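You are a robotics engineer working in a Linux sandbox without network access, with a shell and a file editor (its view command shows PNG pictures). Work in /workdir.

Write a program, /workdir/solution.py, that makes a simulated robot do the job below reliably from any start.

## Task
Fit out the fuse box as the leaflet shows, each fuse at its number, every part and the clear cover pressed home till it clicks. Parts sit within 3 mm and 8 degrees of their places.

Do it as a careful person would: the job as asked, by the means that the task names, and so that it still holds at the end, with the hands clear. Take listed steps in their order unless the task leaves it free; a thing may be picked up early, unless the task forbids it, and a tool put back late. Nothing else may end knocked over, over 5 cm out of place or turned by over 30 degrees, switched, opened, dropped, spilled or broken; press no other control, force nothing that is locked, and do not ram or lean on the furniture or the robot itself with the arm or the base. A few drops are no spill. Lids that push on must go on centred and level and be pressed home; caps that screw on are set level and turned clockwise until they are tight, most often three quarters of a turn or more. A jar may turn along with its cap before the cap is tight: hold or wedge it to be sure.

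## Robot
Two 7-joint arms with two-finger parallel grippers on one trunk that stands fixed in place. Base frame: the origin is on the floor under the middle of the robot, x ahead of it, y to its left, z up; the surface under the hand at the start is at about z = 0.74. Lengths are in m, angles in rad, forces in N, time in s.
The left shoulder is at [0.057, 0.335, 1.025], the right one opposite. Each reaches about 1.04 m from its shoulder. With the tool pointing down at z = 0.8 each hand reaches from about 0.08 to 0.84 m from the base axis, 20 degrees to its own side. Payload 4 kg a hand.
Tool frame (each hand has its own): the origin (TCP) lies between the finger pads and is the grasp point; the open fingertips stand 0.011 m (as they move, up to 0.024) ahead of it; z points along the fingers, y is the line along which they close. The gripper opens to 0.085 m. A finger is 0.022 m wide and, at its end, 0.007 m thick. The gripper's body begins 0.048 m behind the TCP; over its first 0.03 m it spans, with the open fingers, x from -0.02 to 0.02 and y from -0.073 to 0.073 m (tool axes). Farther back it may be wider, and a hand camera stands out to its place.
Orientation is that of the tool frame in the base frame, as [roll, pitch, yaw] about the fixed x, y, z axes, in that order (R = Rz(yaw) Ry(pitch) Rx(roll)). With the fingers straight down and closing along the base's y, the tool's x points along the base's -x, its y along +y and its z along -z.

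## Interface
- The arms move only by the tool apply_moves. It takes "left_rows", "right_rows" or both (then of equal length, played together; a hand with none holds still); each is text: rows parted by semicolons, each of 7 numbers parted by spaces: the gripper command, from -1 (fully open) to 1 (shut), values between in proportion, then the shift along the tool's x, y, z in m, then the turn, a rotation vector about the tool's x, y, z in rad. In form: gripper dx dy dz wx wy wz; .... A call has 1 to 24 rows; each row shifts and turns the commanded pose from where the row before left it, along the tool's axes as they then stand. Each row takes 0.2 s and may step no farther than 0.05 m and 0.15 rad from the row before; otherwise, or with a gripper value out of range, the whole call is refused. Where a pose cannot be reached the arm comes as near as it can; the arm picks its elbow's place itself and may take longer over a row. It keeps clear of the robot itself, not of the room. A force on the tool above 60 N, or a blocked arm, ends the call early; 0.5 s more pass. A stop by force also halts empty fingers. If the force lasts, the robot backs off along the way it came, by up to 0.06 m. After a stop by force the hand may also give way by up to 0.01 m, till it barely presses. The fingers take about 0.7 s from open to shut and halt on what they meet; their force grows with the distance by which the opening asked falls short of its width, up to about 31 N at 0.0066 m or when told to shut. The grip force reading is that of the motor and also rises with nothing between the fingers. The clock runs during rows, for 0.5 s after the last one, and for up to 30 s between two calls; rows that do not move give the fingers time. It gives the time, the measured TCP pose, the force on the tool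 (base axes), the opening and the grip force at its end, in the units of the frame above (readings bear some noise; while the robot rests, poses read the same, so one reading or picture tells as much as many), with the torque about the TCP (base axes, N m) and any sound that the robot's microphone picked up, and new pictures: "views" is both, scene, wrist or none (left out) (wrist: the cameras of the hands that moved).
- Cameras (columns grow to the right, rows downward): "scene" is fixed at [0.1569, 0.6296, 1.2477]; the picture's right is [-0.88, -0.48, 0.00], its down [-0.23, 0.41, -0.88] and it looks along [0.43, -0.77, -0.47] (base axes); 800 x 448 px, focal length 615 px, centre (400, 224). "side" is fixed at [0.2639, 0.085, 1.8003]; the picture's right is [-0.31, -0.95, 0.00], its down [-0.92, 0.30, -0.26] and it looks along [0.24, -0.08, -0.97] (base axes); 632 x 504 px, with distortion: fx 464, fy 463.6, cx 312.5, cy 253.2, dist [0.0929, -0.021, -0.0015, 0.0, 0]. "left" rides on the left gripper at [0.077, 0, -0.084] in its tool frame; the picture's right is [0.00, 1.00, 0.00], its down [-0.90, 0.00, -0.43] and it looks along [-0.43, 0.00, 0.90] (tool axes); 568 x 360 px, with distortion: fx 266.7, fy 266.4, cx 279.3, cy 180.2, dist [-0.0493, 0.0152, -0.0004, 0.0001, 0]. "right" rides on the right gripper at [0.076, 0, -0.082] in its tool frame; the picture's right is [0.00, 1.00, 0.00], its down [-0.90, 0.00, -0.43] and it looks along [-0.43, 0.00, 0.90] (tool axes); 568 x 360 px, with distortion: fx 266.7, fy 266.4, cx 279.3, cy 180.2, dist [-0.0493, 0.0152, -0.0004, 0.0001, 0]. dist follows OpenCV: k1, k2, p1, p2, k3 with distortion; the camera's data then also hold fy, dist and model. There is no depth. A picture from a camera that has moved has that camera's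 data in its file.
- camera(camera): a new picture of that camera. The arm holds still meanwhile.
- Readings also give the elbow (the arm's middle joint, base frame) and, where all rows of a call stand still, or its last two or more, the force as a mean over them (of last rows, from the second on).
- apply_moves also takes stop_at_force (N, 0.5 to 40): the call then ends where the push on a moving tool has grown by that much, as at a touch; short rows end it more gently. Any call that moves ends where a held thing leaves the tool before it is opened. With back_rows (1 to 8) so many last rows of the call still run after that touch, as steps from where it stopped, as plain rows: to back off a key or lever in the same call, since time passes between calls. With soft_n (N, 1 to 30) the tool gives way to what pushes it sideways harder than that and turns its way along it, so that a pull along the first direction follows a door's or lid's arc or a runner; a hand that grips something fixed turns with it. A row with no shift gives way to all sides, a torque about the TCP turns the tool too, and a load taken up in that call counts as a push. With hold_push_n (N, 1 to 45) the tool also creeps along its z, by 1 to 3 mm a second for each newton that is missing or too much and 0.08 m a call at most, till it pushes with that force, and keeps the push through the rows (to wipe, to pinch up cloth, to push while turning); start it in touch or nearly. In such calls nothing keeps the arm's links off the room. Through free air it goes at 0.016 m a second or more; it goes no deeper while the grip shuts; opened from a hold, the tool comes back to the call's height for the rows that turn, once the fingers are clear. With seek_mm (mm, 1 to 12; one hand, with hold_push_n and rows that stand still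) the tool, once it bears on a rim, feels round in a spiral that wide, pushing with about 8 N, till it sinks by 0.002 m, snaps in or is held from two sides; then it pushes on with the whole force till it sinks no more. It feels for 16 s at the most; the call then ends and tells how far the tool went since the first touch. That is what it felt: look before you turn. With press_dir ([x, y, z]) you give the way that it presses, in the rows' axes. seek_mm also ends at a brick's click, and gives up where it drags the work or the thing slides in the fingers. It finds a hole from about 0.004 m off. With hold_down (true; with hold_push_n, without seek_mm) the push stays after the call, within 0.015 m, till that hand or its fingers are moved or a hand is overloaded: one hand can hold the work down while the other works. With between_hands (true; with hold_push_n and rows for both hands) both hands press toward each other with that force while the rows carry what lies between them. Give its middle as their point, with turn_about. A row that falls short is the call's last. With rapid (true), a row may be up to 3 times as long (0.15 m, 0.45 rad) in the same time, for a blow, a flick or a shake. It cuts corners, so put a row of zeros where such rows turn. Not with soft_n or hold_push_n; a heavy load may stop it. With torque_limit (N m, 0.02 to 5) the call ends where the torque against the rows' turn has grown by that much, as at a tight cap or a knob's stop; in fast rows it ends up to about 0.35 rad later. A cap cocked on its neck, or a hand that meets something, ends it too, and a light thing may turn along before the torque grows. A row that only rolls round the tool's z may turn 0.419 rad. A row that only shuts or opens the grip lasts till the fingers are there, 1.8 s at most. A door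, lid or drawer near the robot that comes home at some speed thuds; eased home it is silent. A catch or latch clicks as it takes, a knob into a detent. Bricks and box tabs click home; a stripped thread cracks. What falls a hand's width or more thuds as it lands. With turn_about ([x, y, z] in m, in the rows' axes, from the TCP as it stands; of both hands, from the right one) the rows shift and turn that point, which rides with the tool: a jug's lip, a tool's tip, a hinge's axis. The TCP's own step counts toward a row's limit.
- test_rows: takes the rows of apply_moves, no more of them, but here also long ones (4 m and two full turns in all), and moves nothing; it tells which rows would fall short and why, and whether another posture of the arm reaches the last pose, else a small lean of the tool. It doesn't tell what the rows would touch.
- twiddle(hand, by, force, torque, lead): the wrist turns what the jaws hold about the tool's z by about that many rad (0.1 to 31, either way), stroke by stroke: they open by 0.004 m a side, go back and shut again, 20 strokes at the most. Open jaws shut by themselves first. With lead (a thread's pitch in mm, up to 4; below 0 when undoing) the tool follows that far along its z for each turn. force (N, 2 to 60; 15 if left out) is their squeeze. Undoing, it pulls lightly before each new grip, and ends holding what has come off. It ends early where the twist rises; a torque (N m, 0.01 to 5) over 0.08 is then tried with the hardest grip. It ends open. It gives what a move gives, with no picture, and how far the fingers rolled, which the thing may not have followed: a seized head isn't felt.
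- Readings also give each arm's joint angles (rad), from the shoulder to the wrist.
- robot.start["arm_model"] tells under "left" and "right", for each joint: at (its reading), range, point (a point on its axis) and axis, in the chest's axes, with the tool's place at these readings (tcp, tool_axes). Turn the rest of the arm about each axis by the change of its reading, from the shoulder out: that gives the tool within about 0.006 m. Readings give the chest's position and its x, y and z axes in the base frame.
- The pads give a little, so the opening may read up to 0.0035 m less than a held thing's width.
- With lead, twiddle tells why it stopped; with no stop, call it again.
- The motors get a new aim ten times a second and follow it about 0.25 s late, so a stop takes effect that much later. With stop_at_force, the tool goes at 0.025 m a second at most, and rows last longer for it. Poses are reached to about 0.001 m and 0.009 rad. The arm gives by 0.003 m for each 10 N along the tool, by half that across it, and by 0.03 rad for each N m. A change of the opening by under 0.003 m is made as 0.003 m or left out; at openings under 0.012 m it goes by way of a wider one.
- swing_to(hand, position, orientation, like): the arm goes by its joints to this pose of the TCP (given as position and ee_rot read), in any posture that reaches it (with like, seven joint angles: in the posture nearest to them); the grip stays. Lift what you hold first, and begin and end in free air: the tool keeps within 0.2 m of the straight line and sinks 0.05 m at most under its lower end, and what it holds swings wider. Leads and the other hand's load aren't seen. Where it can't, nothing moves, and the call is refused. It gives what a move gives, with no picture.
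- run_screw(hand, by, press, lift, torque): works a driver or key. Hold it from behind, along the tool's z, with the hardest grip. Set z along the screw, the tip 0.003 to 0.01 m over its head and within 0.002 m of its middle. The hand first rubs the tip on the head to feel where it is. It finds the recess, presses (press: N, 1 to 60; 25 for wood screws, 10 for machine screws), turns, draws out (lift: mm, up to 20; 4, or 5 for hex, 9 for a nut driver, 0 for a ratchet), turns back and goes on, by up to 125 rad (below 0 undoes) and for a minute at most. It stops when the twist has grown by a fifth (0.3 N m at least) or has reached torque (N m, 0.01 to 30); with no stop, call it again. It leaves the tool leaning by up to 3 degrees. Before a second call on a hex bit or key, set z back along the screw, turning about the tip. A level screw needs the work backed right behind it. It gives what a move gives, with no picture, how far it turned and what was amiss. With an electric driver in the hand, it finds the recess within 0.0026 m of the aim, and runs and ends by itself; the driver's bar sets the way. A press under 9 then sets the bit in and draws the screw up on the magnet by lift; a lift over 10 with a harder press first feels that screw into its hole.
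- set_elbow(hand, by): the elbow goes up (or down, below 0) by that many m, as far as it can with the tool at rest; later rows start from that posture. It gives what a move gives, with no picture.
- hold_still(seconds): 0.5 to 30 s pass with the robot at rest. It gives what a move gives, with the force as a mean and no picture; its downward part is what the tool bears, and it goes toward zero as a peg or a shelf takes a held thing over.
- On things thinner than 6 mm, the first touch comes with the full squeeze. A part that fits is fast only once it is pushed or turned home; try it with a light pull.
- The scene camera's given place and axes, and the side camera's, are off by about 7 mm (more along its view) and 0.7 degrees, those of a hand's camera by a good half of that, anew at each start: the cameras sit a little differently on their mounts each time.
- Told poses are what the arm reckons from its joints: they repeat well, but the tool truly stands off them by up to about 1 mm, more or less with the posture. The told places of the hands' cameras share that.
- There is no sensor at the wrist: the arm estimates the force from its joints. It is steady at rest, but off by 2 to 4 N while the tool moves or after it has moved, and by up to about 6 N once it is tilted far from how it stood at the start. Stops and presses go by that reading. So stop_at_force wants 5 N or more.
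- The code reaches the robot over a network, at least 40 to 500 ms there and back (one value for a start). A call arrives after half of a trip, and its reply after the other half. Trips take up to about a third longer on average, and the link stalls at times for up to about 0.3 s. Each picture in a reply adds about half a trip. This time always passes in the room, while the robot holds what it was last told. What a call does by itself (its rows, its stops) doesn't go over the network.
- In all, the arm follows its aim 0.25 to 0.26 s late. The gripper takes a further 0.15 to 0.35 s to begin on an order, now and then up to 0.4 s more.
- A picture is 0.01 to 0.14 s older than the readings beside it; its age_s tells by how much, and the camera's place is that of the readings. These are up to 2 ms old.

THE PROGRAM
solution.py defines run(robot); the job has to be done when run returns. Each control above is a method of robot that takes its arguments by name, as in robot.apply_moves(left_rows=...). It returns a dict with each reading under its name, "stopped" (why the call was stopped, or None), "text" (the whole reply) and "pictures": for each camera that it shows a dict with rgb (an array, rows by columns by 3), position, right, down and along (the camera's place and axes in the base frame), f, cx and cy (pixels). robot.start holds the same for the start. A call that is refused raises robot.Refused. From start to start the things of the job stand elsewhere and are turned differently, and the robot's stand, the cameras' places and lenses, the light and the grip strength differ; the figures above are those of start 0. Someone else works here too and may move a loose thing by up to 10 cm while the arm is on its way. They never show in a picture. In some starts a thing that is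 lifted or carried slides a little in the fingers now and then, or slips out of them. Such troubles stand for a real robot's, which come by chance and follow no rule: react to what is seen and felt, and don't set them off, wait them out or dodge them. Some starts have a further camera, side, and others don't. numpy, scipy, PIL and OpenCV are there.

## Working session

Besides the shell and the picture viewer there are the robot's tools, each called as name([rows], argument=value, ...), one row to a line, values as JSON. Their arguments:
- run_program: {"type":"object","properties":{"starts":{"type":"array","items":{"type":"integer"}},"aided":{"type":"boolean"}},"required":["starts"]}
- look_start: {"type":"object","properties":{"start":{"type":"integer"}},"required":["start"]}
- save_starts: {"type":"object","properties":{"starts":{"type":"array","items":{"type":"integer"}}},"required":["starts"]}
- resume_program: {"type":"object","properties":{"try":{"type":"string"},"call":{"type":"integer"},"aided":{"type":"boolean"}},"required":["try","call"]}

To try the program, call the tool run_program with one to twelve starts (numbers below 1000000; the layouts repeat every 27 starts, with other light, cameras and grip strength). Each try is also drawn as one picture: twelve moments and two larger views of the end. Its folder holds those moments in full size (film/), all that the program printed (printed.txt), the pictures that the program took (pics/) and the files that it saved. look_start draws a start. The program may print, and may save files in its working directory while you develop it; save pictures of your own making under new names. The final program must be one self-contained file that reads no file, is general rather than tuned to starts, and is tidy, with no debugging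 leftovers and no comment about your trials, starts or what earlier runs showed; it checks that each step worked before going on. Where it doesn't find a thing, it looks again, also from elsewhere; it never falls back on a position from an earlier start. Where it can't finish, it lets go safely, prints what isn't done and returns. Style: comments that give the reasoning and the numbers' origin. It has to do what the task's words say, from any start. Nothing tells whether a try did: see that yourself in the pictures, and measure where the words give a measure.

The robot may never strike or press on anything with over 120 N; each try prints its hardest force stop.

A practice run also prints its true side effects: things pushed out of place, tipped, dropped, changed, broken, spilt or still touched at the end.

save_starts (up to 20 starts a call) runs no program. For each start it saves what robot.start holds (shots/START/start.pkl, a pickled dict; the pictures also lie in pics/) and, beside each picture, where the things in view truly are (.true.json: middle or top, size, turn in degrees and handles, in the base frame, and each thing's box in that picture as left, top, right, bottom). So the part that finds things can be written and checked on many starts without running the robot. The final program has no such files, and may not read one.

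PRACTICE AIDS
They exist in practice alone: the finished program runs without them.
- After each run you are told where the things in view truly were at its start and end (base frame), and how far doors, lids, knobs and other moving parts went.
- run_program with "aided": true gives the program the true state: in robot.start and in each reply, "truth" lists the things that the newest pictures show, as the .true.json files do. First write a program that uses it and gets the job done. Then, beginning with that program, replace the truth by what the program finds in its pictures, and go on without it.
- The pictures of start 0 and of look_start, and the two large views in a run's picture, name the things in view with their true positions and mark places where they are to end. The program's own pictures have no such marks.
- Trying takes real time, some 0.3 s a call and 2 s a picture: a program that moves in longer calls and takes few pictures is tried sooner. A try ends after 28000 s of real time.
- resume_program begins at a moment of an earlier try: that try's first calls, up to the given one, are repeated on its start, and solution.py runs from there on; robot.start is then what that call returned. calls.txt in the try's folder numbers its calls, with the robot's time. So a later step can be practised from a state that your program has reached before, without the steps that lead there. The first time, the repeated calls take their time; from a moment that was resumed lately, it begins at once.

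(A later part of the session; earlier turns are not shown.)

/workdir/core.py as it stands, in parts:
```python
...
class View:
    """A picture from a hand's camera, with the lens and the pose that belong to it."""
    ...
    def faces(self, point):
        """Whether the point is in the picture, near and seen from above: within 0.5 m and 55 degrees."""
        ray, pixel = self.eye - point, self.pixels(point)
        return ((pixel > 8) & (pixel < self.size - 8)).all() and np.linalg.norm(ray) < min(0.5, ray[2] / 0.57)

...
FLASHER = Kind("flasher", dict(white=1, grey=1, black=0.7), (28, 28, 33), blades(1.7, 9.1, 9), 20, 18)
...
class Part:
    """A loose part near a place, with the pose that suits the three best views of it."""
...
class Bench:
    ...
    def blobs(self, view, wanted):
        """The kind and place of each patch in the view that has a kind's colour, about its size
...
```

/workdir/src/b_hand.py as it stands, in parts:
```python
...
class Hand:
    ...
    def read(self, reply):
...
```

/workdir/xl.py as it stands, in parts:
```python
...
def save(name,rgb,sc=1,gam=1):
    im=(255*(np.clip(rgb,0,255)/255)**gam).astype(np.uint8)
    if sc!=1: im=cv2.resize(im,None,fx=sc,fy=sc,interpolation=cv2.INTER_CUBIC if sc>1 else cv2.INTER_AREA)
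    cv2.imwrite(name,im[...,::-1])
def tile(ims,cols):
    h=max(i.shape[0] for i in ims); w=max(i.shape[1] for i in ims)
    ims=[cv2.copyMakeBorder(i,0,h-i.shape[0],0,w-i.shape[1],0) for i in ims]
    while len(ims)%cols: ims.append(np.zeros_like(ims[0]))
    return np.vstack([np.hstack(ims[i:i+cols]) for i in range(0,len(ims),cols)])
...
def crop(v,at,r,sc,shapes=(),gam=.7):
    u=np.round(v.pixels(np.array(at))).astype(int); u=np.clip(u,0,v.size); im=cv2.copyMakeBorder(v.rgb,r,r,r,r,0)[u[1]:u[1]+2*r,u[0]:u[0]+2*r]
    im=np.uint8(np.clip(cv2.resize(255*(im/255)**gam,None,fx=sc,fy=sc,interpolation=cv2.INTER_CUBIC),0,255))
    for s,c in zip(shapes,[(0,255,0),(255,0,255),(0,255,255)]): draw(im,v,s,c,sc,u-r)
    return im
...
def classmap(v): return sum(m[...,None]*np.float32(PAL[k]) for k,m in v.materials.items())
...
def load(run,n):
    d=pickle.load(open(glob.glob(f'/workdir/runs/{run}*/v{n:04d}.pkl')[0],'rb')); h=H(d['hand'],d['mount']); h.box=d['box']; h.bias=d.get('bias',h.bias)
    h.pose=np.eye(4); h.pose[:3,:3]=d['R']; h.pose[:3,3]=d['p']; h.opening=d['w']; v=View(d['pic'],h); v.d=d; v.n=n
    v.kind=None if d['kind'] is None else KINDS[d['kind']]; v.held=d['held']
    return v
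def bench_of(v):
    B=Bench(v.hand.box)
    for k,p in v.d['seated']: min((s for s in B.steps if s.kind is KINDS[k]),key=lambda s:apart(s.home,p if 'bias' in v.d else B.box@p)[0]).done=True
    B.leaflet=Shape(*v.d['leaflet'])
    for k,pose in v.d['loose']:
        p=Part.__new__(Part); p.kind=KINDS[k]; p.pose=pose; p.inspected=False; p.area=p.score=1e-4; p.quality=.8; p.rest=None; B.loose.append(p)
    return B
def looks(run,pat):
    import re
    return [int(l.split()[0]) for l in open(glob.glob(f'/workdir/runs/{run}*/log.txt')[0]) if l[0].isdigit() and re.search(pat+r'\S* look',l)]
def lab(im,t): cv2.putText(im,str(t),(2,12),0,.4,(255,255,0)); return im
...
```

```bash
cd /workdir; cat lg.py; python lg.py 048_start1585 430 520 | cut -c1-210
```

```text
import sys,re
run,a,b=sys.argv[1],int(sys.argv[2]),int(sys.argv[3]); pat=sys.argv[4] if len(sys.argv)>4 else ''
import glob
n=0
for l in open(glob.glob(f'/workdir/runs/{run}*/log.txt')[0]):
    m=re.match(r'(?:## )?(\d+) ',l)
    if m: n=int(m.group(1))
    if a<=n<=b and re.search(pat,l) and 'can_follow' not in l: print(re.sub(r' +',' ',l.rstrip()).replace('(right hand)','').replace('(left hand)','').replace('the force on the tool changed by as much as was asked; the','TOUCH').replace('approach/first_reached','appr')[:170])
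430 760s put_in/insert/wiggle/push r 13 20 [614.7 -34.3 807.1] w22.6 F [ 1. -2. 22.] foot [ 68.7 -51.6 3.7] heard: snap
431 762s put_in/let_go r 1 [614.7 -34.4 807. ] w30.3 F [ 0. -1. 0.]
432 763s put_in/let_go/rise r 2 [613.5 -33.9 828.6] w30.3 F [0. 0. 1.]
434 765s press/first_reached r 4 [614.6 -21.3 847. ] w0.0 F [ 1. 0. -1.] [ 0.6 1. 0.1 1. -0.1 1.2 -2. ] el 1.27
435 766s press r 1 [614.2 -19.8 826.9] w0.0 F [ 0. 0. -1.]
436 768s press/push r 6 16 [612.9 -20. 821.9] w0.0 F [-0. -1. 17.]
437 769s press/rise r 2 [612.6 -21.1 862.5] w0.0 F [ 1. -1. 1.]
## 437 t=769 cpu=128 real=1207 black relay is home
439 772s put_in/locate/inspect r 9 [ 350.1 -326.5 832.9] w85.1 F [ 1. 0. -0.] [-0.2 0.4 -0. 2.3 -0.3 0.5 -1.1] el 1.42
440 put_in/locate/inspect look
442 777s put_in/locate/inspect r 16 [ 381.6 -319.3 816.9] w85.1 F [-0. -0. -0.] [-0.4 0.8 -0.6 1.8 0.3 1.1 0.4] el 1.32
443 781s put_in/locate/inspect r 16 [ 414.3 -312.4 800.7] w85.1 F [-2. 2. -1.] [-0.4 1.4 -1.1 1.2 0.6 1.9 2.3] el 1.10
444 782s put_in/locate/inspect r 1 [ 414.3 -313.4 800.3] w85.1 F [-2. 2. -1.] [-0.4 1.4 -1.1 1.2 0.6 2. 2.5] el 1.09
445 put_in/locate/inspect look
447 786s put_in/locate/inspect r 12 [ 351. -343.8 826.1] w85.1 F [ 1. -0. 1.] [-1.2 0.8 -1.1 2.2 0.5 0.6 1.4] el 1.32
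448 put_in/locate/inspect look
 inspected flasher -> flasher [ 350.8 -312.8 753.6] flat head 152 cant 0 q 0.86 cr 0 roll -3
 grips right 16 2.7 axis 0 off 0 lean 20 tilt -0 open 40 tiplow 747.0 aside 0 0.2s
 grips left 16 2.7 axis 0 off 0 lean 20 tilt -0 open 40 tiplow 747.0 aside 0 0.1s
450 796s put_in/fetch/appr r 16 [ 358.1 -311. 824.8] w40.3 F [-0. 0. -1.] [ 0. 0.4 -0.1 2.2 0.1 0.6 -0.8] el 1.41
451 798s put_in/fetch/appr r 10 [ 363.4 -290. 823.8] w40.3 F [ 0. 0. -2.] [ 0.7 0.6 0.5 2.1 0. 0.8 -2.3] el 1.38
452 799s put_in/fetch/approach r 1 [ 363.2 -290.3 823.6] w40.3 F [ 0. 0. -2.]
453 put_in/fetch/approach look
 track True flasher [ 351. -312.5 753.6] flat head 152 cant 0 q 0.86 cr 0 roll -3 moved [0.2 0.3 0. ] 0.0
 chosen axis 0 off 0 lean 20 tilt -0 open 40 tiplow 747.0 aside 0 at [ 354.2 -306.6 772.1]
454 801s put_in/fetch r 1 [ 357.6 -299.6 797.8] w40.3 F [-0. 1. -2.]
455 805s put_in/fetch/touch_down r 17 6 [ 354.1 -306.4 766.9] w40.3 F [ 0. 2. -1.]
456 806s put_in/fetch/take r 1 [ 354. -306.4 766.8] w28.1 F [ 0. 2. -1.]
457 808s put_in/fetch/take/draw_up r 5 11 [ 354.1 -305.5 779.1] w28.1 F [ 1. 2. -1.]
458 809s put_in/fetch/take/draw_up/rise r 2 [ 354.5 -306.3 812. ] w28.1 F [ 0. 1. -3.]
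460 814s put_in/fetch/lay_down/first_reached r 16 [408. -58.1 800.8] w28.1 F [ 0. -1. -1.] [ 0.3 0.7 -0.4 1.9 0.3 0.5 -0.7] el 1.36
461 816s put_in/fetch/lay_down/first_reached r 8 [432.3 51.3 797.5] w0.0 F [ 0. -2. 2.] in row 8 : the held thing left the tool; the commanded pose is now the [ 0.3 0.8 -
## 461 t=816 cpu=135 real=1273 flasher: it slipped out of the fingers
462 817s rise r 2 [432.3 51.4 837. ] w0.0 F [ 2. -0. 0.] in row 2 : the held thing left the tool; the commanded pose is now the
## 462 t=817 cpu=135 real=1275 flasher: the right arm stopped: stopped in row 2 : the held thing left the tool; the commanded pose is now the measured one
464 821s park/park r 13 [ 434.9 -499.5 987.1] w0.0 F [ 0. 0. -1.] [-0.8 0.3 -0.5 1.7 0.2 1.1 -0.2] el 1.42
466 825s put_in/locate/survey_view r 14 [435. 26.8 933.4] w85.1 F [ 1. -2. -0.] [-0.1 0.7 -1. 1.7 0.3 0.7 0.6] el 1.36
467 put_in/locate/survey_view look
469 829s put_in/locate/survey_view r 2 [479. -32.6 932.1] w85.1 F [1. 0. 0.] [-0.3 0.7 -1. 1.7 0.4 0.8 0.8] el 1.34
470 put_in/locate/survey_view look
472 832s put_in/locate/survey_view r 3 [360.9 -31.9 932.7] w85.1 F [ 2. -1. 0.] [-0.3 0.5 -1.1 2. 0.3 0.6 0.7] el 1.39
473 put_in/locate/survey_view look
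475 837s put_in/locate/survey_view/park r 14 [ 434.3 -499.9 988.1] w85.1 F [ 2. 1. -0.] [-0.8 0.4 -0.6 1.7 0.2 1.2 -0.2] el 1.42
476 841s put_in/locate/survey_view/park/untwist r swing_to [ 433.3 -500.2 985.8] w85.1 F [ 1. 1. -2.] [-0.4 0.3 0. 1.7 0. 1.1 -0. ] el 1.43
478 845s put_in/locate/survey_view l 14 [479.5 233. 934.3] w85.1 F [1. 3. 1.] [-0.6 0.5 -0.7 1.8 -0.1 0.9 1.6] el 1.39
479 put_in/locate/survey_view look
481 850s put_in/locate/survey_view/park l 14 [436. 501.5 988.9] w85.1 F [2. 2. 0.] [-0.5 0.3 -0. 1.7 0. 1.1 -0. ] el 1.43
483 855s put_in/locate/survey_view r 15 [361.3 167.8 933.4] w85.1 F [ 1. -1. 1.] [ 0.5 0.6 -0.6 1.6 0.1 0.6 0.5] el 1.37
484 put_in/locate/survey_view look
 new flasher [442.8 80.2 764.9] up head 4 cant 90 q 0.56 cr 0 roll 0
 inspected flasher -> None
486 860s put_in/locate/survey_view/park r 15 [ 434.3 -497.9 985.8] w85.1 F [ 2. 0. -1.] [-0.4 0.3 0. 1.7 -0. 1.1 0. ] el 1.43
488 865s put_in/locate/survey_view l 12 [577.3 0.9 934. ] w85.1 F [ 2. 2. -0.] [ 0.6 0.6 -0.1 1.4 0.4 0.8 -1. ] el 1.37
489 put_in/locate/survey_view look
491 868s put_in/locate/survey_view l 5 [580. 199.6 936.5] w85.1 F [2. 1. 1.] [ 0.2 0.4 -0.2 1.8 0.4 0.6 -0.6] el 1.41
492 put_in/locate/survey_view look
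494 872s put_in/locate/survey_view/park l 8 [433.5 500.4 986.5] w85.1 F [ 3. 0. -0.] [-0.5 0.3 -0.1 1.7 0. 1.1 -0. ] el 1.43
496 876s put_in/locate/survey_view r 14 [ 479.5 -233.7 932.5] w85.1 F [ 2. -1. -0.] [-0.5 0.5 -0.6 1.8 -0.2 0.9 1.6] el 1.39
497 put_in/locate/survey_view look
499 879s put_in/locate/survey_view r 3 [ 360.6 -231.3 932.9] w85.1 F [ 1. -0. -1.] [-0.7 0.3 -0.8 2.1 -0.3 0.8 1.8] el 1.43
500 put_in/locate/survey_view look
502 883s put_in/locate/survey_view r 11 [ 578.5 -200.2 933.6] w85.1 F [ 1. -1. 0.] [ 0.6 0.4 0.4 1.8 -0.1 0.6 -0.1] el 1.41
503 put_in/locate/survey_view look
505 888s put_in/locate/survey_view/park r 8 [ 435.2 -498.9 986.7] w85.1 F [ 1. 0. -0.] [ 0. 0.3 0.6 1.7 -0.2 1.2 0.2] el 1.42
506 891s put_in/locate/survey_view/park/untwist r swing_to [ 433.6 -500.5 986.1] w85.1 F [ 1. 1. -1.] [-0.4 0.3 0. 1.7 -0. 1.1 -0. ] el 1.43
508 895s put_in/locate/survey_view l 13 [717.8 1.8 932. ] w85.1 F [ 2. -0. 0.] [ 0.5 0.9 -0.2 0.9 0.4 1.1 -0.7] el 1.28
509 put_in/locate/survey_view look
511 898s put_in/locate/survey_view l 5 [718.2 199.3 935.4] w85.1 F [1. 1. 0.] [ 0.1 0.7 -0.3 1.3 0.4 0.8 -0.5] el 1.34
512 put_in/locate/survey_view look
514 902s put_in/locate/survey_view l 11 [479.4 432.3 934.3] w85.1 F [3. 1. 0.] [-1.1 0.8 -1.1 1.6 0.3 1.2 1.6] el 1.32
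515 put_in/locate/survey_view look
517 905s put_in/locate/survey_view l 3 [361.6 432.1 934. ] w85.1 F [ 3. 2. -0.] [-1.4 0.7 -1.2 1.9 0.2 1.1 1.7] el 1.36
518 put_in/locate/survey_view look
520 909s put_in/locate/survey_view l 11 [579.9 399.5 935.9] w85.1 F [ 1. 1. -1.] [-0.5 0.4 -0.4 1.8 0.2 0.6 -0. ] el 1.41
```

```bash
cd /workdir; python lg.py 048_start1588 535 610 | cut -c1-230
```

```text
535 858s put_in/insert/first_reached r 16 [430.8 42.3 828.6] w19.2 F [ 0. 2. -1.] foot [-116.4 82.9 33.1] [-0. 0.8 -0.7 2. -0.4 0.1 -1. ] el 1.32
536 860s put_in/insert/first_reached r 6 [436.9 18.4 834.8] w19.2 F [-0. 0. -2.] foot [-109.9 56.1 37.1] [ 0.2 0.7 -0.4 1.9 -0.6 0.4 -1.5] el 1.36
537 put_in/insert look truth-model [-0. 2.9 -1.2] green thirty amp fuse yaw -89.0 tilt 6 | model yaw 180 tilt 0
539 861s put_in/insert r 3 [547. 17.6 834.8] w19.2 F [ 1. 1. -2.] foot [ 0.1 55.7 37.2] [ 0.2 0.8 -0.3 1.5 -0.5 0.7 -1.6] el 1.32
540 863s put_in/insert r 3 10 [546. 17.9 809.1] w19.2 F [ 1. -0. -1.] foot [-1. 56. 11.5]
541 864s put_in/insert r 1 [546.5 17.3 808.2] w19.2 F [ 0. 0. -2.] foot [-0.3 55.4 10.6]
542 866s put_in/insert/push r 6 7 [546.7 17.5 807. ] w19.2 F [-2. -2. 7.] foot [-0. 55.7 9.5]
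543 868s put_in/insert/push r 6 14 [546.7 17.2 806.8] w19.2 F [-2. -2. 15.] foot [ 0. 55.7 9.5]
544 871s put_in/insert/wiggle/push r 13 14 [546.8 17.1 806.7] w19.2 F [-2. -1. 15.] foot [ 0.2 55.6 9.4]
545 872s put_in/insert/rise r 2 [546.1 17.6 811.4] w19.2 F [ 0. -1. -3.] foot [-0.8 55.8 13.8]
546 873s put_in/insert r 1 10 [545.8 18.5 809. ] w19.2 F [ 2. -0. -2.] foot [-0.9 56.5 11.3]
547 874s put_in/insert r 1 [544.6 18.9 808.2] w19.2 F [ 2. 0. -1.] foot [-2.2 56.9 10.5]
548 876s put_in/insert/push r 6 7 [545.1 19. 806.8] w19.2 F [ 0. -0. 6.] foot [-1.9 57.2 9.2]
549 878s put_in/insert/push r 6 14 [545.1 18.7 806.3] w19.6 F [-1. -2. 15.] foot [-1.8 57.1 8.9]
550 881s put_in/insert/wiggle/push r 13 14 [545.2 15.8 805. ] w19.6 F [-3. -6. 17.] foot [-1.7 54.2 7.6]
551 882s put_in/insert/rise r 2 [544.5 17.9 810.9] w19.6 F [ 1. -1. -3.] foot [-2.4 56. 13.3]
552 883s put_in/insert r 1 10 [547. 17. 809.3] w19.6 F [ 1. 0. -2.] foot [ 0.1 55.1 11.7]
553 884s put_in/insert r 1 [546.9 17.4 808.3] w19.6 F [ 1. 2. -1.] foot [-0. 55.5 10.7]
554 886s put_in/insert/push r 6 7 [548. 16.7 805.4] w19.6 F [-2. -2. 7.] foot [ 1.2 54.8 7.8]
555 888s put_in/insert/push r 6 14 [548. 13.7 798.2] w0.0 F [ 1. -4. 9.] foot [ 1.4 51.6 0.4]
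## 555 t=888 cpu=112 real=1378 green 30 A fuse: it slipped out of the fingers
556 889s rise r 2 [547.4 17. 838.2] w0.0 F [ 1. 0. -2.] in row 2 : the held thing left the tool; the commanded pose is now the
## 556 t=889 cpu=112 real=1380 green 30 A fuse: the right arm stopped: stopped in row 2 : the held thing left the tool; the commanded pose is now the measured one
558 892s park/park r 12 [ 434. -500.1 985.9] w0.0 F [ 1. 0. -1.] [-0.6 0.3 -0.2 1.7 0.1 1.1 -0.1] el 1.43
560 896s press/first_reached r 12 [548.9 36.9 831. ] w0.0 F [ 0. -0. 1.] [ 0.8 0.9 0.3 1.1 -0.3 1.1 -2. ] el 1.28
561 896s press r 1 [546.5 36.4 814.8] w0.0 F [ 0. 0. -1.]
562 898s press/push r 6 16 [542.5 32.2 796.1] w0.0 F [-1. -2. 16.]
563 900s press/rise r 3 [542.4 33.2 853.2] w0.0 F [ 2. 0. -1.]
## 563 t=900 cpu=112 real=1393 green 30 A fuse: it did not click home
565 903s park/park r 12 [ 434.6 -500.2 986.3] w0.0 F [1. 1. 1.] [-0.5 0.3 -0.1 1.7 0. 1.1 -0. ] el 1.43
567 907s put_in/locate/survey_view r 12 [526.4 35. 932.2] w84.8 F [ 3. 1. -1.] [ 0.7 0.6 -0.2 1.5 0.6 0.9 -1.2] el 1.37
568 put_in/locate/survey_view look
 new green 30 A fuse [565.9 85.7 752.6] flat head -54 cant 0 q 0.94 cr 1
570 911s put_in/locate/inspect/park r 12 [ 434.9 -500.1 986.4] w84.8 F [0. 1. 0.] [-0.5 0.3 -0.1 1.7 0. 1.1 -0. ] el 1.43
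572 915s put_in/locate/inspect l 10 [574.7 99.4 833.1] w85.3 F [ 2. -2. 1.] [ 0.3 0.9 -0. 1.3 -0.2 1.1 -1. ] el 1.30
573 put_in/locate/inspect look
575 920s put_in/locate/inspect l 16 [559.2 82. 833.3] w85.3 F [ 1. -2. -2.] [ 0.2 0.8 -0.5 1.4 0.5 1. 0.6] el 1.31
576 922s put_in/locate/inspect l 6 [553.7 77. 833.1] w85.3 F [ 0. -2. -1.] [ 0.2 0.9 -0.6 1.4 0.7 1. 1.3] el 1.30
577 put_in/locate/inspect look
579 926s put_in/locate/inspect l 11 [575.2 77.9 833.2] w85.3 F [-0. -2. 0.] [ 0.3 1. -0.3 1.1 0.3 1.3 0.1] el 1.26
580 put_in/locate/inspect look
 inspected green 30 A fuse -> green 30 A fuse [564.9 85.4 754.5] free head -55 cant 10 q 0.91 cr 1
 grips left 16 3.1 axis 2 off 0 lean 4 tilt -4 open 29 tiplow 750.5 aside 0 0.3s
 grips right 16 3.1 axis 2 off 0 lean 4 tilt -4 open 29 tiplow 750.5 aside 0 0.3s
582 934s put_in/fetch/appr l 16 [572.5 87.3 883.3] w29.6 F [-1. -5. 0.] [ 0.5 0.8 0.1 1.2 -0.1 1.2 -1.6] el 1.32
583 936s put_in/fetch/appr l 9 [570.9 93.5 833.5] w29.6 F [ 0. -4. 0.] [ 0.6 0.8 0.3 1.3 -0.3 1.1 -2.4] el 1.30
584 937s put_in/fetch/approach l 1 [571.1 91.9 833.6] w29.6 F [ 0. -4. 1.]
585 put_in/fetch/approach look
 track True green 30 A fuse [565. 85.7 754.5] free head -55 cant 10 q 0.91 cr 1 moved [0.1 0.3 0. ] 0.0
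 chosen axis 2 off 0 lean 4 tilt -4 open 29 tiplow 750.5 aside 0 at [567.6 90.6 778.6]
586 939s put_in/fetch l 1 [569. 90.6 796.1] w29.6 F [ 1. -3. -0.]
587 941s put_in/fetch/touch_down l 10 6 [567.3 91. 777.7] w29.6 F [ 0. -2. -1.]
588 943s put_in/fetch/take l 1 [567.1 91.3 778. ] w0.0 F [ 2. -3. 0.] heard: thud
589 944s put_in/fetch/take l 1 [567.1 91.3 778.1] w18.8 F [ 2. -3. 1.]
## 589 t=944 cpu=118 real=1447 green 30 A fuse: the fingers did not close on it as planned
590 945s rise l 2 [567.3 90.8 818.6] w18.8 F [ 0. -2. -1.]
592 948s park/park l 12 [431.4 502.3 989.3] w18.8 F [ 1. -5. -1.] [-0.8 0.3 -0.6 1.7 0.2 1.2 -0.2] el 1.42
593 951s park/park/untwist l swing_to [434.1 500.4 986.5] w18.8 F [-1. -3. -1.] [-0.4 0.3 0. 1.7 -0. 1.1 0. ] el 1.43
595 954s put_in/locate/inspect l 10 [571.8 98.2 835.4] w85.3 F [ 1. -4. -1.] [ 0.3 0.8 -0. 1.3 -0.1 1.1 -1.1] el 1.30
596 put_in/locate/inspect look
598 960s put_in/locate/inspect l 16 [557.8 82.5 834.7] w85.3 F [ 0. -3. -0.] [ 0.2 0.8 -0.5 1.4 0.5 1. 0.6] el 1.31
599 962s put_in/locate/inspect l 6 [553.6 77.6 835.5] w85.3 F [-1. -3. -1.] [ 0.2 0.9 -0.6 1.4 0.7 1.1 1.3] el 1.30
600 put_in/locate/inspect look
602 965s put_in/locate/inspect l 11 [573.7 77.1 835.3] w85.3 F [-1. -3. -1.] [ 0.3 1. -0.3 1.1 0.3 1.3 0.1] el 1.27
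603 put_in/locate/inspect look
 gone red 10 A fuse [589.8 129.7 742.6] flat head -42 cant 0 q 0.87 cr 0
 new red 10 A fuse [582.1 200.2 742.6] flat head 173 cant 0 q 0.82 cr 0
 inspected green 30 A fuse -> None
605 971s put_in/locate/survey_view l 7 [541.1 87.3 937.1] w85.3 F [ 2. -3. -2.] [ 0.6 0.4 -0. 1.7 0.4 0.7 -0.8] el 1.40
606 put_in/locate/survey_view look
608 973s put_in/locate/survey_view l 2 [577.8 1.3 936.2] w85.3 F [ 1. 0. -2.] [ 0.7 0.6 -0. 1.4 0.3 0.8 -0.9] el 1.37
609 put_in/locate/survey_view look
```

```bash
cd /workdir; cat > tmp/gs.py <<'E'
import glob,re,collections
C=collections.defaultdict(lambda:[0,0,[]])
for d in sorted(glob.glob('runs/03[6-9]*')+glob.glob('runs/04*')):
    try: L=open(d+'/log.txt').read().split('\n')
    except: continue
    for i,l in enumerate(L):
        if l.startswith('   chosen') and 'fetch' in L[i+1]:
            tr=next(L[j] for j in range(i-1,0,-1) if L[j].startswith('   track'))
            kind=re.search(r'track \w+ (.*?) \[',tr).group(1); kind='fuse' if 'fuse' in kind else 'relay' if 'relay' in kind else kind
            rest=re.search(r'\] (\w+) head',tr).group(1); ax=l.split()[2]
            seg=L[i+1:i+8]; tk=[s for s in seg if '/take ' in s]
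            bad=any('did not close' in s for s in seg) or any('slipped' in s for s in seg[:6]); thud=any('thud' in s for s in tk)
            c=C[kind,ax]; c[0]+=1; c[1]+=bad
            if (ax=='2' and kind!='cover') or thud or (bad and kind=='fuse'): c[2].append((d[5:],L[i+1].split()[0],rest,re.search(r'cant \d+',tr).group(0),l[17:60],'BAD'*bad,'THUD'*thud,tk and re.search(r'w[\d.]+',tk[0]).group(0)))
for k,c in sorted(C.items()):
    print(k,c[:2])
    for e in c[2]: print('    ',*e)
E
python tmp/gs.py
```

```text
('cover', '0') [91, 1]
('cover', '2') [17, 8]
('diode', '0') [50, 0]
('diode', '2') [11, 0]
     039_start122 391 flat cant 0 off 0 lean 20 tilt -0 open 36 tiplow 741.3    w24.5
     039_start123 421 edge cant 90 off 0 lean 40 tilt -0 open 36 tiplow 740.9    w24.4
     041_start164 405 flat cant 0 off 0 lean 20 tilt -0 open 36 tiplow 740.9    w24.3
     041_start170 521 flat cant 0 off 0 lean 0 tilt 0 open 36 tiplow 741.0 as   w24.3
     041_start175 520 flat cant 0 off 18 lean 0 tilt -0 open 34 tiplow 740.9    w27.7
     046_start191 425 flat cant 0 off 0 lean 20 tilt -0 open 36 tiplow 740.2    w24.8
     046_start207 414 flat cant 0 off 0 lean 0 tilt -0 open 36 tiplow 741.5 a   w24.4
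     048_start1580 435 flat cant 0 off 0 lean 20 tilt -0 open 36 tiplow 741.0    w24.5
     048_start1581 444 edge cant 90 off 0 lean 40 tilt -0 open 36 tiplow 740.4    w24.4
     048_start1584 438 flat cant 0 off 0 lean 0 tilt -0 open 36 tiplow 741.6 a   w24.5
     048_start1584 481 edge cant 90 off 0 lean 40 tilt 0 open 36 tiplow 741.0 a   w18.4
('flasher', '0') [53, 1]
('flasher', '1') [1, 0]
('flasher', '2') [22, 0]
     038_start146 402 free cant 0 off 0 lean 0 tilt 0 open 54 tiplow 775.0 as   w41.7
     038_start147 313 flat cant 3 off 0 lean 3 tilt -3 open 54 tiplow 749.1 a   w42.0
     038_start147 351 flat cant 4 off 0 lean 4 tilt -4 open 54 tiplow 749.3 a   w42.0
     038_start147 386 flat cant 4 off 0 lean 4 tilt -4 open 54 tiplow 749.3 a   w42.0
     039_start118 465 flat cant 0 off 0 lean 0 tilt 0 open 48 tiplow 746.9 as   w41.2
     039_start120 301 flat cant 1 off 0 lean 1 tilt -1 open 54 tiplow 748.5 a   w41.6
     039_start134 316 flat cant 1 off 0 lean 1 tilt -1 open 54 tiplow 747.9 a   w41.5
     040_start156 165 flat cant 3 off 0 lean 3 tilt -3 open 54 tiplow 748.8 a   w41.5
     040_start159 191 flat cant 3 off 0 lean 3 tilt 3 open 54 tiplow 748.0 as   w41.6
     041_start165 299 free cant 4 off 0 lean 4 tilt 4 open 54 tiplow 749.5 as   w42.0
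     041_start165 345 flat cant 1 off 0 lean 1 tilt -1 open 54 tiplow 748.3 a   w41.6
     041_start168 315 flat cant 1 off 0 lean 20 tilt -1 open 54 tiplow 748.5    w41.6
     041_start189 287 flat cant 3 off 0 lean 3 tilt -3 open 54 tiplow 748.6 a   w42.0
     046_start191 319 flat cant 1 off 0 lean 1 tilt -1 open 54 tiplow 747.9 a   w41.6
     046_start195 316 flat cant 0 off 0 lean 20 tilt -0 open 54 tiplow 748.2    w41.6
     046_start199 370 free cant 2 off 0 lean 20 tilt -2 open 51 tiplow 747.5    w41.6
     046_start212 298 flat cant 1 off 0 lean 1 tilt -1 open 54 tiplow 748.2 a   w41.6
     046_start222 305 flat cant 0 off 0 lean 20 tilt -0 open 54 tiplow 748.2    w41.6
     046_start249 328 flat cant 0 off 0 lean 20 tilt -0 open 54 tiplow 748.1    w41.5
     046_start249 411 flat cant 1 off 0 lean 1 tilt -1 open 54 tiplow 748.4 a   w41.5
     048_start1582 375 flat cant 2 off 0 lean 2 tilt 2 open 54 tiplow 748.3 as   w41.7
     048_start206 372 flat cant 0 off 0 lean 0 tilt -0 open 54 tiplow 748.2 a   w41.3
('fuse', '0') [445, 28]
     039_start119 532 free cant 67 off 0 lean 19 tilt 19 open 32 tiplow 754.2  BAD  w0.0
     039_start119 552 free cant 67 off 0 lean 18 tilt 18 open 32 tiplow 754.4  BAD  w0.0
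     039_start119 586 free cant 68 off 0 lean 26 tilt 17 open 32 tiplow 755.5  BAD  w0.0
     039_start122 494 flat cant 0 off 0 lean 0 tilt 0 open 32 tiplow 741.1 as BAD  w0.0
     039_start123 476 free cant 23 off 12 lean 11 tilt 11 open 33 tiplow 743.5 BAD  w0.0
     039_start123 496 free cant 13 off 0 lean 13 tilt 13 open 32 tiplow 740.7  BAD  w0.0
     039_start123 517 free cant 12 off 0 lean 12 tilt 12 open 32 tiplow 741.1  BAD  w0.0
     039_start123 538 free cant 9 off 0 lean 9 tilt 9 open 32 tiplow 742.8 as BAD  w0.0
     039_start129 568 flat cant 0 off 0 lean 0 tilt 0 open 32 tiplow 740.6 as BAD  w0.0
     039_start130 1094 free cant 20 off 0 lean 19 tilt -19 open 32 tiplow 739.7 BAD  w0.0
     039_start131 762 free cant 88 off 0 lean 20 tilt -1 open 32 tiplow 756.5  BAD  w19.5
     039_start131 782 free cant 88 off 0 lean 4 tilt 4 open 32 tiplow 756.2 as BAD  w19.5
     041_start167 828 free cant 77 off 0 lean 28 tilt -20 open 32 tiplow 754.7 BAD  w0.0
     041_start168 738 free cant 88 off 0 lean 22 tilt 10 open 32 tiplow 754.4  BAD  w20.8
     041_start168 761 free cant 87 off 0 lean 4 tilt -4 open 32 tiplow 755.9 a BAD  w20.0
     041_start168 809 free cant 87 off 0 lean 4 tilt -4 open 32 tiplow 755.0 a BAD  w20.4
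     041_start168 880 free cant 86 off 0 lean 8 tilt -8 open 32 tiplow 754.1 a BAD  w20.4
     041_start168 905 free cant 87 off 0 lean 5 tilt 5 open 32 tiplow 755.1 as BAD  w20.4
     041_start168 929 free cant 87 off 0 lean 2 tilt 2 open 32 tiplow 755.1 as BAD  w19.6
     041_start168 1078 free cant 88 off 0 lean 20 tilt -0 open 32 tiplow 756.7  BAD  w19.6
     041_start168 1100 free cant 90 off 0 lean 0 tilt 0 open 32 tiplow 755.2 as BAD  w19.6
     041_start168 1123 free cant 90 off 0 lean 20 tilt 0 open 32 tiplow 756.7 a BAD  w19.2
     041_start168 1171 free cant 87 off 0 lean 9 tilt -9 open 32 tiplow 753.8 a BAD  w20.0
     041_start168 1217 free cant 87 off 0 lean 0 tilt 0 open 32 tiplow 755.3 as BAD  w19.6
     041_start168 1288 free cant 87 off 0 lean 10 tilt -10 open 32 tiplow 753.8 BAD  w20.0
     048_start1580 613 free cant 21 off 0 lean 21 tilt 6 open 29 tiplow 740.0 a BAD  w0.0
     048_start1587 762 flat cant 0 off 0 lean 0 tilt 0 open 32 tiplow 740.7 as BAD  w19.8
     048_start1590 852 free cant 85 off 0 lean 23 tilt -12 open 32 tiplow 754.9 BAD  w19.6
('fuse', '1') [14, 5]
     041_start168 786 free cant 87 off 0 lean 3 tilt 3 open 18 tiplow 754.5 as BAD  w7.2
     041_start168 953 free cant 88 off 0 lean 2 tilt 2 open 18 tiplow 754.4 as BAD  w6.8
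     041_start168 1148 free cant 88 off 0 lean 2 tilt 2 open 18 tiplow 754.4 as BAD  w6.8
     041_start168 1193 free cant 84 off 0 lean 6 tilt -6 open 18 tiplow 754.4 a BAD  w6.4
     041_start168 1265 free cant 88 off 0 lean 2 tilt 2 open 18 tiplow 754.5 as BAD  w7.2
('fuse', '2') [43, 5]
     037_start103 617 flat cant 0 off 0 lean 0 tilt -0 open 32 tiplow 741.1 a   w19.6
     037_start103 1029 flat cant 0 off 0 lean 0 tilt -0 open 29 tiplow 740.8 a   w19.6
     039_start118 772 free cant 38 off 0 lean 20 tilt -3 open 29 tiplow 741.8  BAD  w0.0
     039_start118 792 flat cant 0 off 0 lean 0 tilt -0 open 29 tiplow 740.1 a   w19.6
     039_start118 957 flat cant 0 off 0 lean 0 tilt -0 open 32 tiplow 740.4 a   w19.6
     039_start119 806 free cant 6 off 0 lean 5 tilt 5 open 29 tiplow 742.3 as   w19.6
     039_start119 857 flat cant 0 off 0 lean 0 tilt -0 open 32 tiplow 741.6 a   w19.6
     039_start119 996 flat cant 0 off 18 lean 0 tilt -0 open 33 tiplow 741.8    w19.6
     039_start123 560 free cant 7 off 18 lean 1 tilt 1 open 36 tiplow 743.6 a   w19.9
     039_start130 797 flat cant 0 off 0 lean 0 tilt -0 open 32 tiplow 741.2 a   w19.6
     039_start130 1260 flat cant 0 off 0 lean 0 tilt -0 open 32 tiplow 741.2 a   w19.6
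     039_start131 659 edge cant 90 off 0 lean 40 tilt -0 open 32 tiplow 741.1    w19.5
     039_start131 866 flat cant 0 off 0 lean 0 tilt -0 open 29 tiplow 741.0 a   w19.5
     039_start132 790 flat cant 0 off 0 lean 0 tilt -0 open 26 tiplow 740.1 a   w19.6
     039_start134 863 free cant 7 off 18 lean 7 tilt 7 open 36 tiplow 741.4 a BAD  w0.0
     039_start134 896 free cant 0 off 0 lean 0 tilt 0 open 29 tiplow 739.3 as   w19.5
     041_start164 817 free cant 18 off 0 lean 4 tilt -4 open 24 tiplow 739.1 a   w19.6
     041_start166 781 flat cant 0 off 0 lean 0 tilt -0 open 32 tiplow 741.0 a   w19.6
     041_start169 431 flat cant 0 off 0 lean 0 tilt -0 open 32 tiplow 740.7 a   w19.6
     041_start170 621 flat cant 0 off 0 lean 0 tilt -0 open 29 tiplow 740.4 a   w19.5
     041_start170 673 flat cant 0 off 0 lean 0 tilt -0 open 29 tiplow 740.4 a BAD  w19.5
     041_start170 694 flat cant 0 off 0 lean 0 tilt -0 open 29 tiplow 740.4 a   w19.5
     041_start171 851 flat cant 0 off 0 lean 0 tilt -0 open 29 tiplow 740.0 a   w19.6
     041_start178 819 flat cant 0 off 18 lean 0 tilt -0 open 33 tiplow 741.1    w19.5
     041_start189 505 flat cant 0 off 0 lean 0 tilt -0 open 32 tiplow 740.5 a BAD  w0.0
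     041_start189 526 flat cant 0 off 0 lean 0 tilt -0 open 32 tiplow 740.5 a   w19.5
     046_start191 857 free cant 16 off 0 lean 7 tilt -7 open 26 tiplow 738.9 a   w19.5
     046_start196 452 flat cant 0 off 0 lean 0 tilt -0 open 32 tiplow 740.9 a   w19.5
     046_start198 875 flat cant 0 off 0 lean 0 tilt -0 open 26 tiplow 741.3 a   w19.7
     046_start199 782 free cant 37 off 0 lean 21 tilt -6 open 32 tiplow 743.5    w0.0
     046_start206 994 flat cant 0 off 0 lean 0 tilt -0 open 32 tiplow 741.0 a   w19.5
     046_start206 1179 edge cant 90 off 0 lean 40 tilt -0 open 32 tiplow 740.8    w19.5
     046_start207 587 flat cant 0 off 0 lean 0 tilt -0 open 26 tiplow 740.2 a   w19.6
     046_start239 776 edge cant 90 off 0 lean 40 tilt -0 open 32 tiplow 740.7    w19.7
     048_start1581 793 flat cant 0 off 0 lean 0 tilt -0 open 26 tiplow 739.8 a   w19.5
     048_start1582 1016 flat cant 0 off 18 lean 0 tilt -0 open 33 tiplow 740.6    w19.5
     048_start1584 684 flat cant 0 off 0 lean 0 tilt -0 open 26 tiplow 740.5 a   w19.7
     048_start1588 507 flat cant 0 off 0 lean 0 tilt -0 open 32 tiplow 740.9 a   w19.6
     048_start1588 586 free cant 10 off 0 lean 4 tilt -4 open 29 tiplow 750.5 a BAD THUD w0.0
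     048_start1588 1229 free cant 20 off 0 lean 5 tilt -5 open 26 tiplow 739.6 a   w19.6
     048_start1588 1388 flat cant 0 off 0 lean 0 tilt -0 open 29 tiplow 740.6 a   w19.6
     048_start1590 724 flat cant 0 off 0 lean 0 tilt -0 open 29 tiplow 740.6 a   w19.6
     048_start1590 893 flat cant 0 off 0 lean 0 tilt -0 open 29 tiplow 740.6 a   w19.6
('igniter', '0') [52, 0]
('igniter', '2') [2, 0]
     039_start129 370 free cant 5 off 0 lean 0 tilt -0 open 59 tiplow 748.3 a   w46.8
     048_start1587 380 free cant 5 off 0 lean 0 tilt 0 open 59 tiplow 748.5 as   w46.7
('relay', '0') [238, 3]
('relay', '1') [4, 0]
('relay', '2') [50, 0]
     037_start105 112 flat cant 0 off 0 lean 20 tilt -0 open 45 tiplow 741.9    w32.8
     037_start107 527 free cant 31 off 0 lean 20 tilt 2 open 45 tiplow 743.5 a   w32.8
     037_start107 621 flat cant 0 off 0 lean 0 tilt -0 open 45 tiplow 741.8 a   w32.8
     038_start140 205 edge cant 90 off 0 lean 40 tilt -0 open 45 tiplow 741.4    w33.1
     038_start140 253 edge cant 90 off 0 lean 40 tilt 0 open 45 tiplow 741.4 a   w32.9
     038_start141 228 edge cant 90 off 0 lean 40 tilt 0 open 45 tiplow 741.4 a   w33.3
     038_start142 190 flat cant 0 off 0 lean 0 tilt 0 open 45 tiplow 741.8 as   w32.8
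     038_start143 108 flat cant 0 off 18 lean 0 tilt -0 open 46 tiplow 742.0    w36.8
     039_start122 122 free cant 36 off 0 lean 0 tilt 0 open 45 tiplow 745.2 as   w33.1
     039_start128 224 flat cant 0 off 0 lean 0 tilt -0 open 45 tiplow 741.3 a   w33.3
     039_start128 272 flat cant 0 off 0 lean 20 tilt 0 open 45 tiplow 741.2 a   w32.6
     039_start131 209 flat cant 0 off 0 lean 20 tilt 0 open 45 tiplow 741.9 a   w32.6
     039_start132 241 flat cant 0 off 0 lean 20 tilt -0 open 45 tiplow 741.3    w33.2
     039_start134 171 free cant 29 off 0 lean 4 tilt 4 open 45 tiplow 746.2 as   w33.5
     040_start152 360 free cant 13 off 0 lean 2 tilt 2 open 45 tiplow 765.0 as   w33.3
     040_start153 249 edge cant 90 off 0 lean 40 tilt -0 open 45 tiplow 740.8    w32.8
     040_start155 186 edge cant 90 off 0 lean 40 tilt 0 open 45 tiplow 741.3 a   w32.7
     041_start164 196 flat cant 0 off 0 lean 20 tilt -0 open 45 tiplow 741.4    w32.9
     041_start164 239 flat cant 0 off 0 lean 20 tilt -0 open 45 tiplow 741.3    w32.9
     041_start165 109 flat cant 0 off 0 lean 0 tilt -0 open 45 tiplow 741.6 a   w32.9
     041_start166 205 flat cant 0 off 0 lean 20 tilt -0 open 45 tiplow 741.6    w32.9
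     041_start167 216 flat cant 0 off 0 lean 0 tilt -0 open 45 tiplow 741.9 a   w32.7
     041_start168 221 flat cant 0 off 12 lean 12 tilt 12 open 41 tiplow 741.6   w27.6
     041_start170 108 flat cant 0 off 18 lean 0 tilt -0 open 46 tiplow 741.7    w36.8
     041_start170 233 edge cant 90 off 0 lean 40 tilt -0 open 45 tiplow 741.0    w32.6
     041_start175 199 flat cant 0 off 0 lean 0 tilt -0 open 39 tiplow 740.7 a   w32.8
     041_start189 194 flat cant 0 off 0 lean 20 tilt -0 open 45 tiplow 741.1    w32.8
     041_start190 241 flat cant 0 off 0 lean 20 tilt -0 open 45 tiplow 741.5    w32.8
     046_start191 261 flat cant 0 off 0 lean 20 tilt -0 open 45 tiplow 740.6    w32.8
     046_start195 220 flat cant 0 off 12 lean 12 tilt 12 open 41 tiplow 741.3   w28.0
     046_start198 121 free cant 16 off 0 lean 26 tilt -16 open 45 tiplow 740.9   w33.2
     046_start199 319 edge cant 90 off 0 lean 40 tilt -0 open 45 tiplow 740.5    w33.2
     046_start206 239 flat cant 0 off 0 lean 0 tilt -0 open 45 tiplow 741.8 a   w32.6
     046_start208 207 flat cant 0 off 0 lean 0 tilt -0 open 45 tiplow 742.2 a   w33.2
     046_start208 251 flat cant 0 off 0 lean 0 tilt -0 open 45 tiplow 742.1 a   w33.2
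     046_start212 202 flat cant 0 off 0 lean 0 tilt -0 open 45 tiplow 741.4 a   w33.3
     046_start222 209 flat cant 0 off 12 lean 12 tilt 12 open 41 tiplow 741.2   w34.0
     046_start239 191 flat cant 0 off 0 lean 0 tilt -0 open 45 tiplow 741.6 a   w32.6
     046_start249 232 flat cant 0 off 12 lean 12 tilt 12 open 41 tiplow 741.3   w27.9
     048_start1580 132 free cant 38 off 0 lean 1 tilt 1 open 45 tiplow 745.4 as   w33.1
     048_start1581 206 flat cant 0 off 0 lean 20 tilt -0 open 45 tiplow 741.1    w33.2
     048_start1585 229 edge cant 90 off 0 lean 40 tilt 0 open 42 tiplow 740.5 a   w33.3
     048_start1585 289 flat cant 0 off 0 lean 0 tilt -0 open 45 tiplow 741.3 a   w32.9
     048_start1585 394 flat cant 0 off 0 lean 0 tilt -0 open 45 tiplow 741.3 a   w32.9
     048_start1586 207 flat cant 0 off 0 lean 0 tilt -0 open 45 tiplow 742.0 a   w32.9
     048_start1586 255 flat cant 0 off 0 lean 20 tilt 0 open 45 tiplow 741.8 a   w32.9
     048_start1589 203 flat cant 0 off 0 lean 0 tilt -0 open 45 tiplow 741.1 a   w32.8
     048_start1590 241 flat cant 0 off 0 lean 20 tilt -0 open 45 tiplow 741.4    w32.9
     048_start206 232 edge cant 90 off 0 lean 40 tilt -0 open 45 tiplow 741.1    w33.3
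     048_start206 274 flat cant 0 off 0 lean 0 tilt -0 open 45 tiplow 741.5 a   w32.6
```

```bash
cd /workdir; cat > tmp/f1.py <<'E'
from xl import *
run='048_start1585'
ims=[]
for n in looks(run,'survey_view'):
    if n<460 or len(ims)>=18: continue
    v=load(run,n); T=v.d['truth']; T=T['things'] if isinstance(T,dict) else T
    t=[t for t in T if 'flasher' in t['name']]
    if not t: continue
    c=np.array(t[0]['centre'])
    if v.faces(c):
        B=bench_of(v); bl=[(k.name,m) for k,m in B.blobs(v,FLASHER) if np.linalg.norm(m-c)<.04]
        p=Part(FLASHER,c,[v],B)
        print(n,c,t[0].get('tilt'),bl,'fit q %.2f'%p.quality,p.middle,[ (q.kind.name,q.middle) for q in B.loose if np.linalg.norm(q.middle-c)<.06])
        ims.append(lab(crop(v,c,35,3),n))
        w=View.__new__(View); w.__dict__.update(v.__dict__); w.rgb=np.uint8(classmap(v)/255); ims.append(crop(w,c,35,3,gam=1))
save('tmp/a.png',tile(ims,6))
E
python tmp/f1.py; grep -n "flasher" runs/048_start1585/log.txt | sed -n 1,60p | cut -c1-150
```

```text
467 [0.44 0.08 0.76] 31 [('flasher', array([0.45, 0.07, 0.75]))] fit q -0.00 [0.45 0.07 0.76] []
470 [0.44 0.08 0.76] 31 [('flasher', array([0.45, 0.08, 0.75]))] fit q 0.00 [0.45 0.07 0.76] []
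473 [0.44 0.08 0.76] 31 [('flasher', array([0.45, 0.08, 0.75]))] fit q -0.00 [0.45 0.07 0.76] []
479 [0.44 0.08 0.76] 31 [('flasher', array([0.45, 0.06, 0.75]))] fit q -0.04 [0.45 0.08 0.76] []
484 [0.44 0.08 0.76] 31 [('flasher', array([0.45, 0.06, 0.75]))] fit q 0.55 [0.44 0.08 0.76] []
489 [0.44 0.08 0.76] 31 [('flasher', array([0.44, 0.08, 0.75]))] fit q -0.00 [0.45 0.07 0.76] []
492 [0.44 0.08 0.76] 31 [] fit q 0.00 [0.44 0.06 0.75] []
503 [0.44 0.08 0.76] 31 [] fit q 0.00 [0.44 0.08 0.76] []
570 [0.44 0.08 0.76] 31 [('flasher', array([0.45, 0.07, 0.75]))] fit q 0.00 [0.45 0.07 0.76] []
77:   new flasher [ 350.7 -312.2  753.6] flat head 152 cant 0 q 0.86 cr 0 roll -1
433:   inspected flasher -> flasher [ 350.8 -312.8  753.6] flat head 152 cant 0 q 0.86 cr 0 roll -3
440:   track True flasher [ 351.  -312.5  753.6] flat head 152 cant 0 q 0.86 cr 0 roll -3 moved [0.2 0.3 0. ] 0.0
449:## 461 t=816 cpu=135 real=1273 flasher: it slipped out of the fingers
451:## 462 t=817 cpu=135 real=1275 flasher: the right arm stopped: stopped in row 2 (right hand): the held thing left the tool; the commanded pose is 
466:   new flasher [442.8  80.2 764.9] up head 4 cant 90 q 0.56 cr 0 roll 0
467:   inspected flasher -> None
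501:   new flasher [ 741.3 -311.4  756. ] free head -70 cant 90 q 0.69 cr 0 roll 0
508:   inspected flasher -> igniter [ 779.7 -302.7  751.5] flat head 95 cant 0 q 0.94 cr 0
706:   new flasher [436.9  77.4 753.4] flat head 84 cant 1 q 0.86 cr 0 roll -17
718:   inspected flasher -> None
820:## 938 t=1610 cpu=201 real=2140 flasher: it is not to be found
834:   new flasher [442.3  80.1 764.9] up head -17 cant 90 q 0.58 cr 0 roll 0
835:   inspected flasher -> None
869:   new flasher [ 742.8 -310.5  756. ] free head -80 cant 90 q 0.69 cr 0 roll -0
876:   inspected flasher -> igniter [ 779.5 -302.9  751.5] flat head 95 cant 0 q 0.94 cr 0
1073:   new flasher [437.4  77.3 753.4] flat head 82 cant 2 q 0.96 cr 0 roll -40
1085:   inspected flasher -> None
1182:## 1408 t=2405 cpu=267 real=3085 flasher: it is not to be found
1287:   new flasher [476.4 111.9 753.4] flat head 74 cant 1 q 0.89 cr 0 roll 70
```

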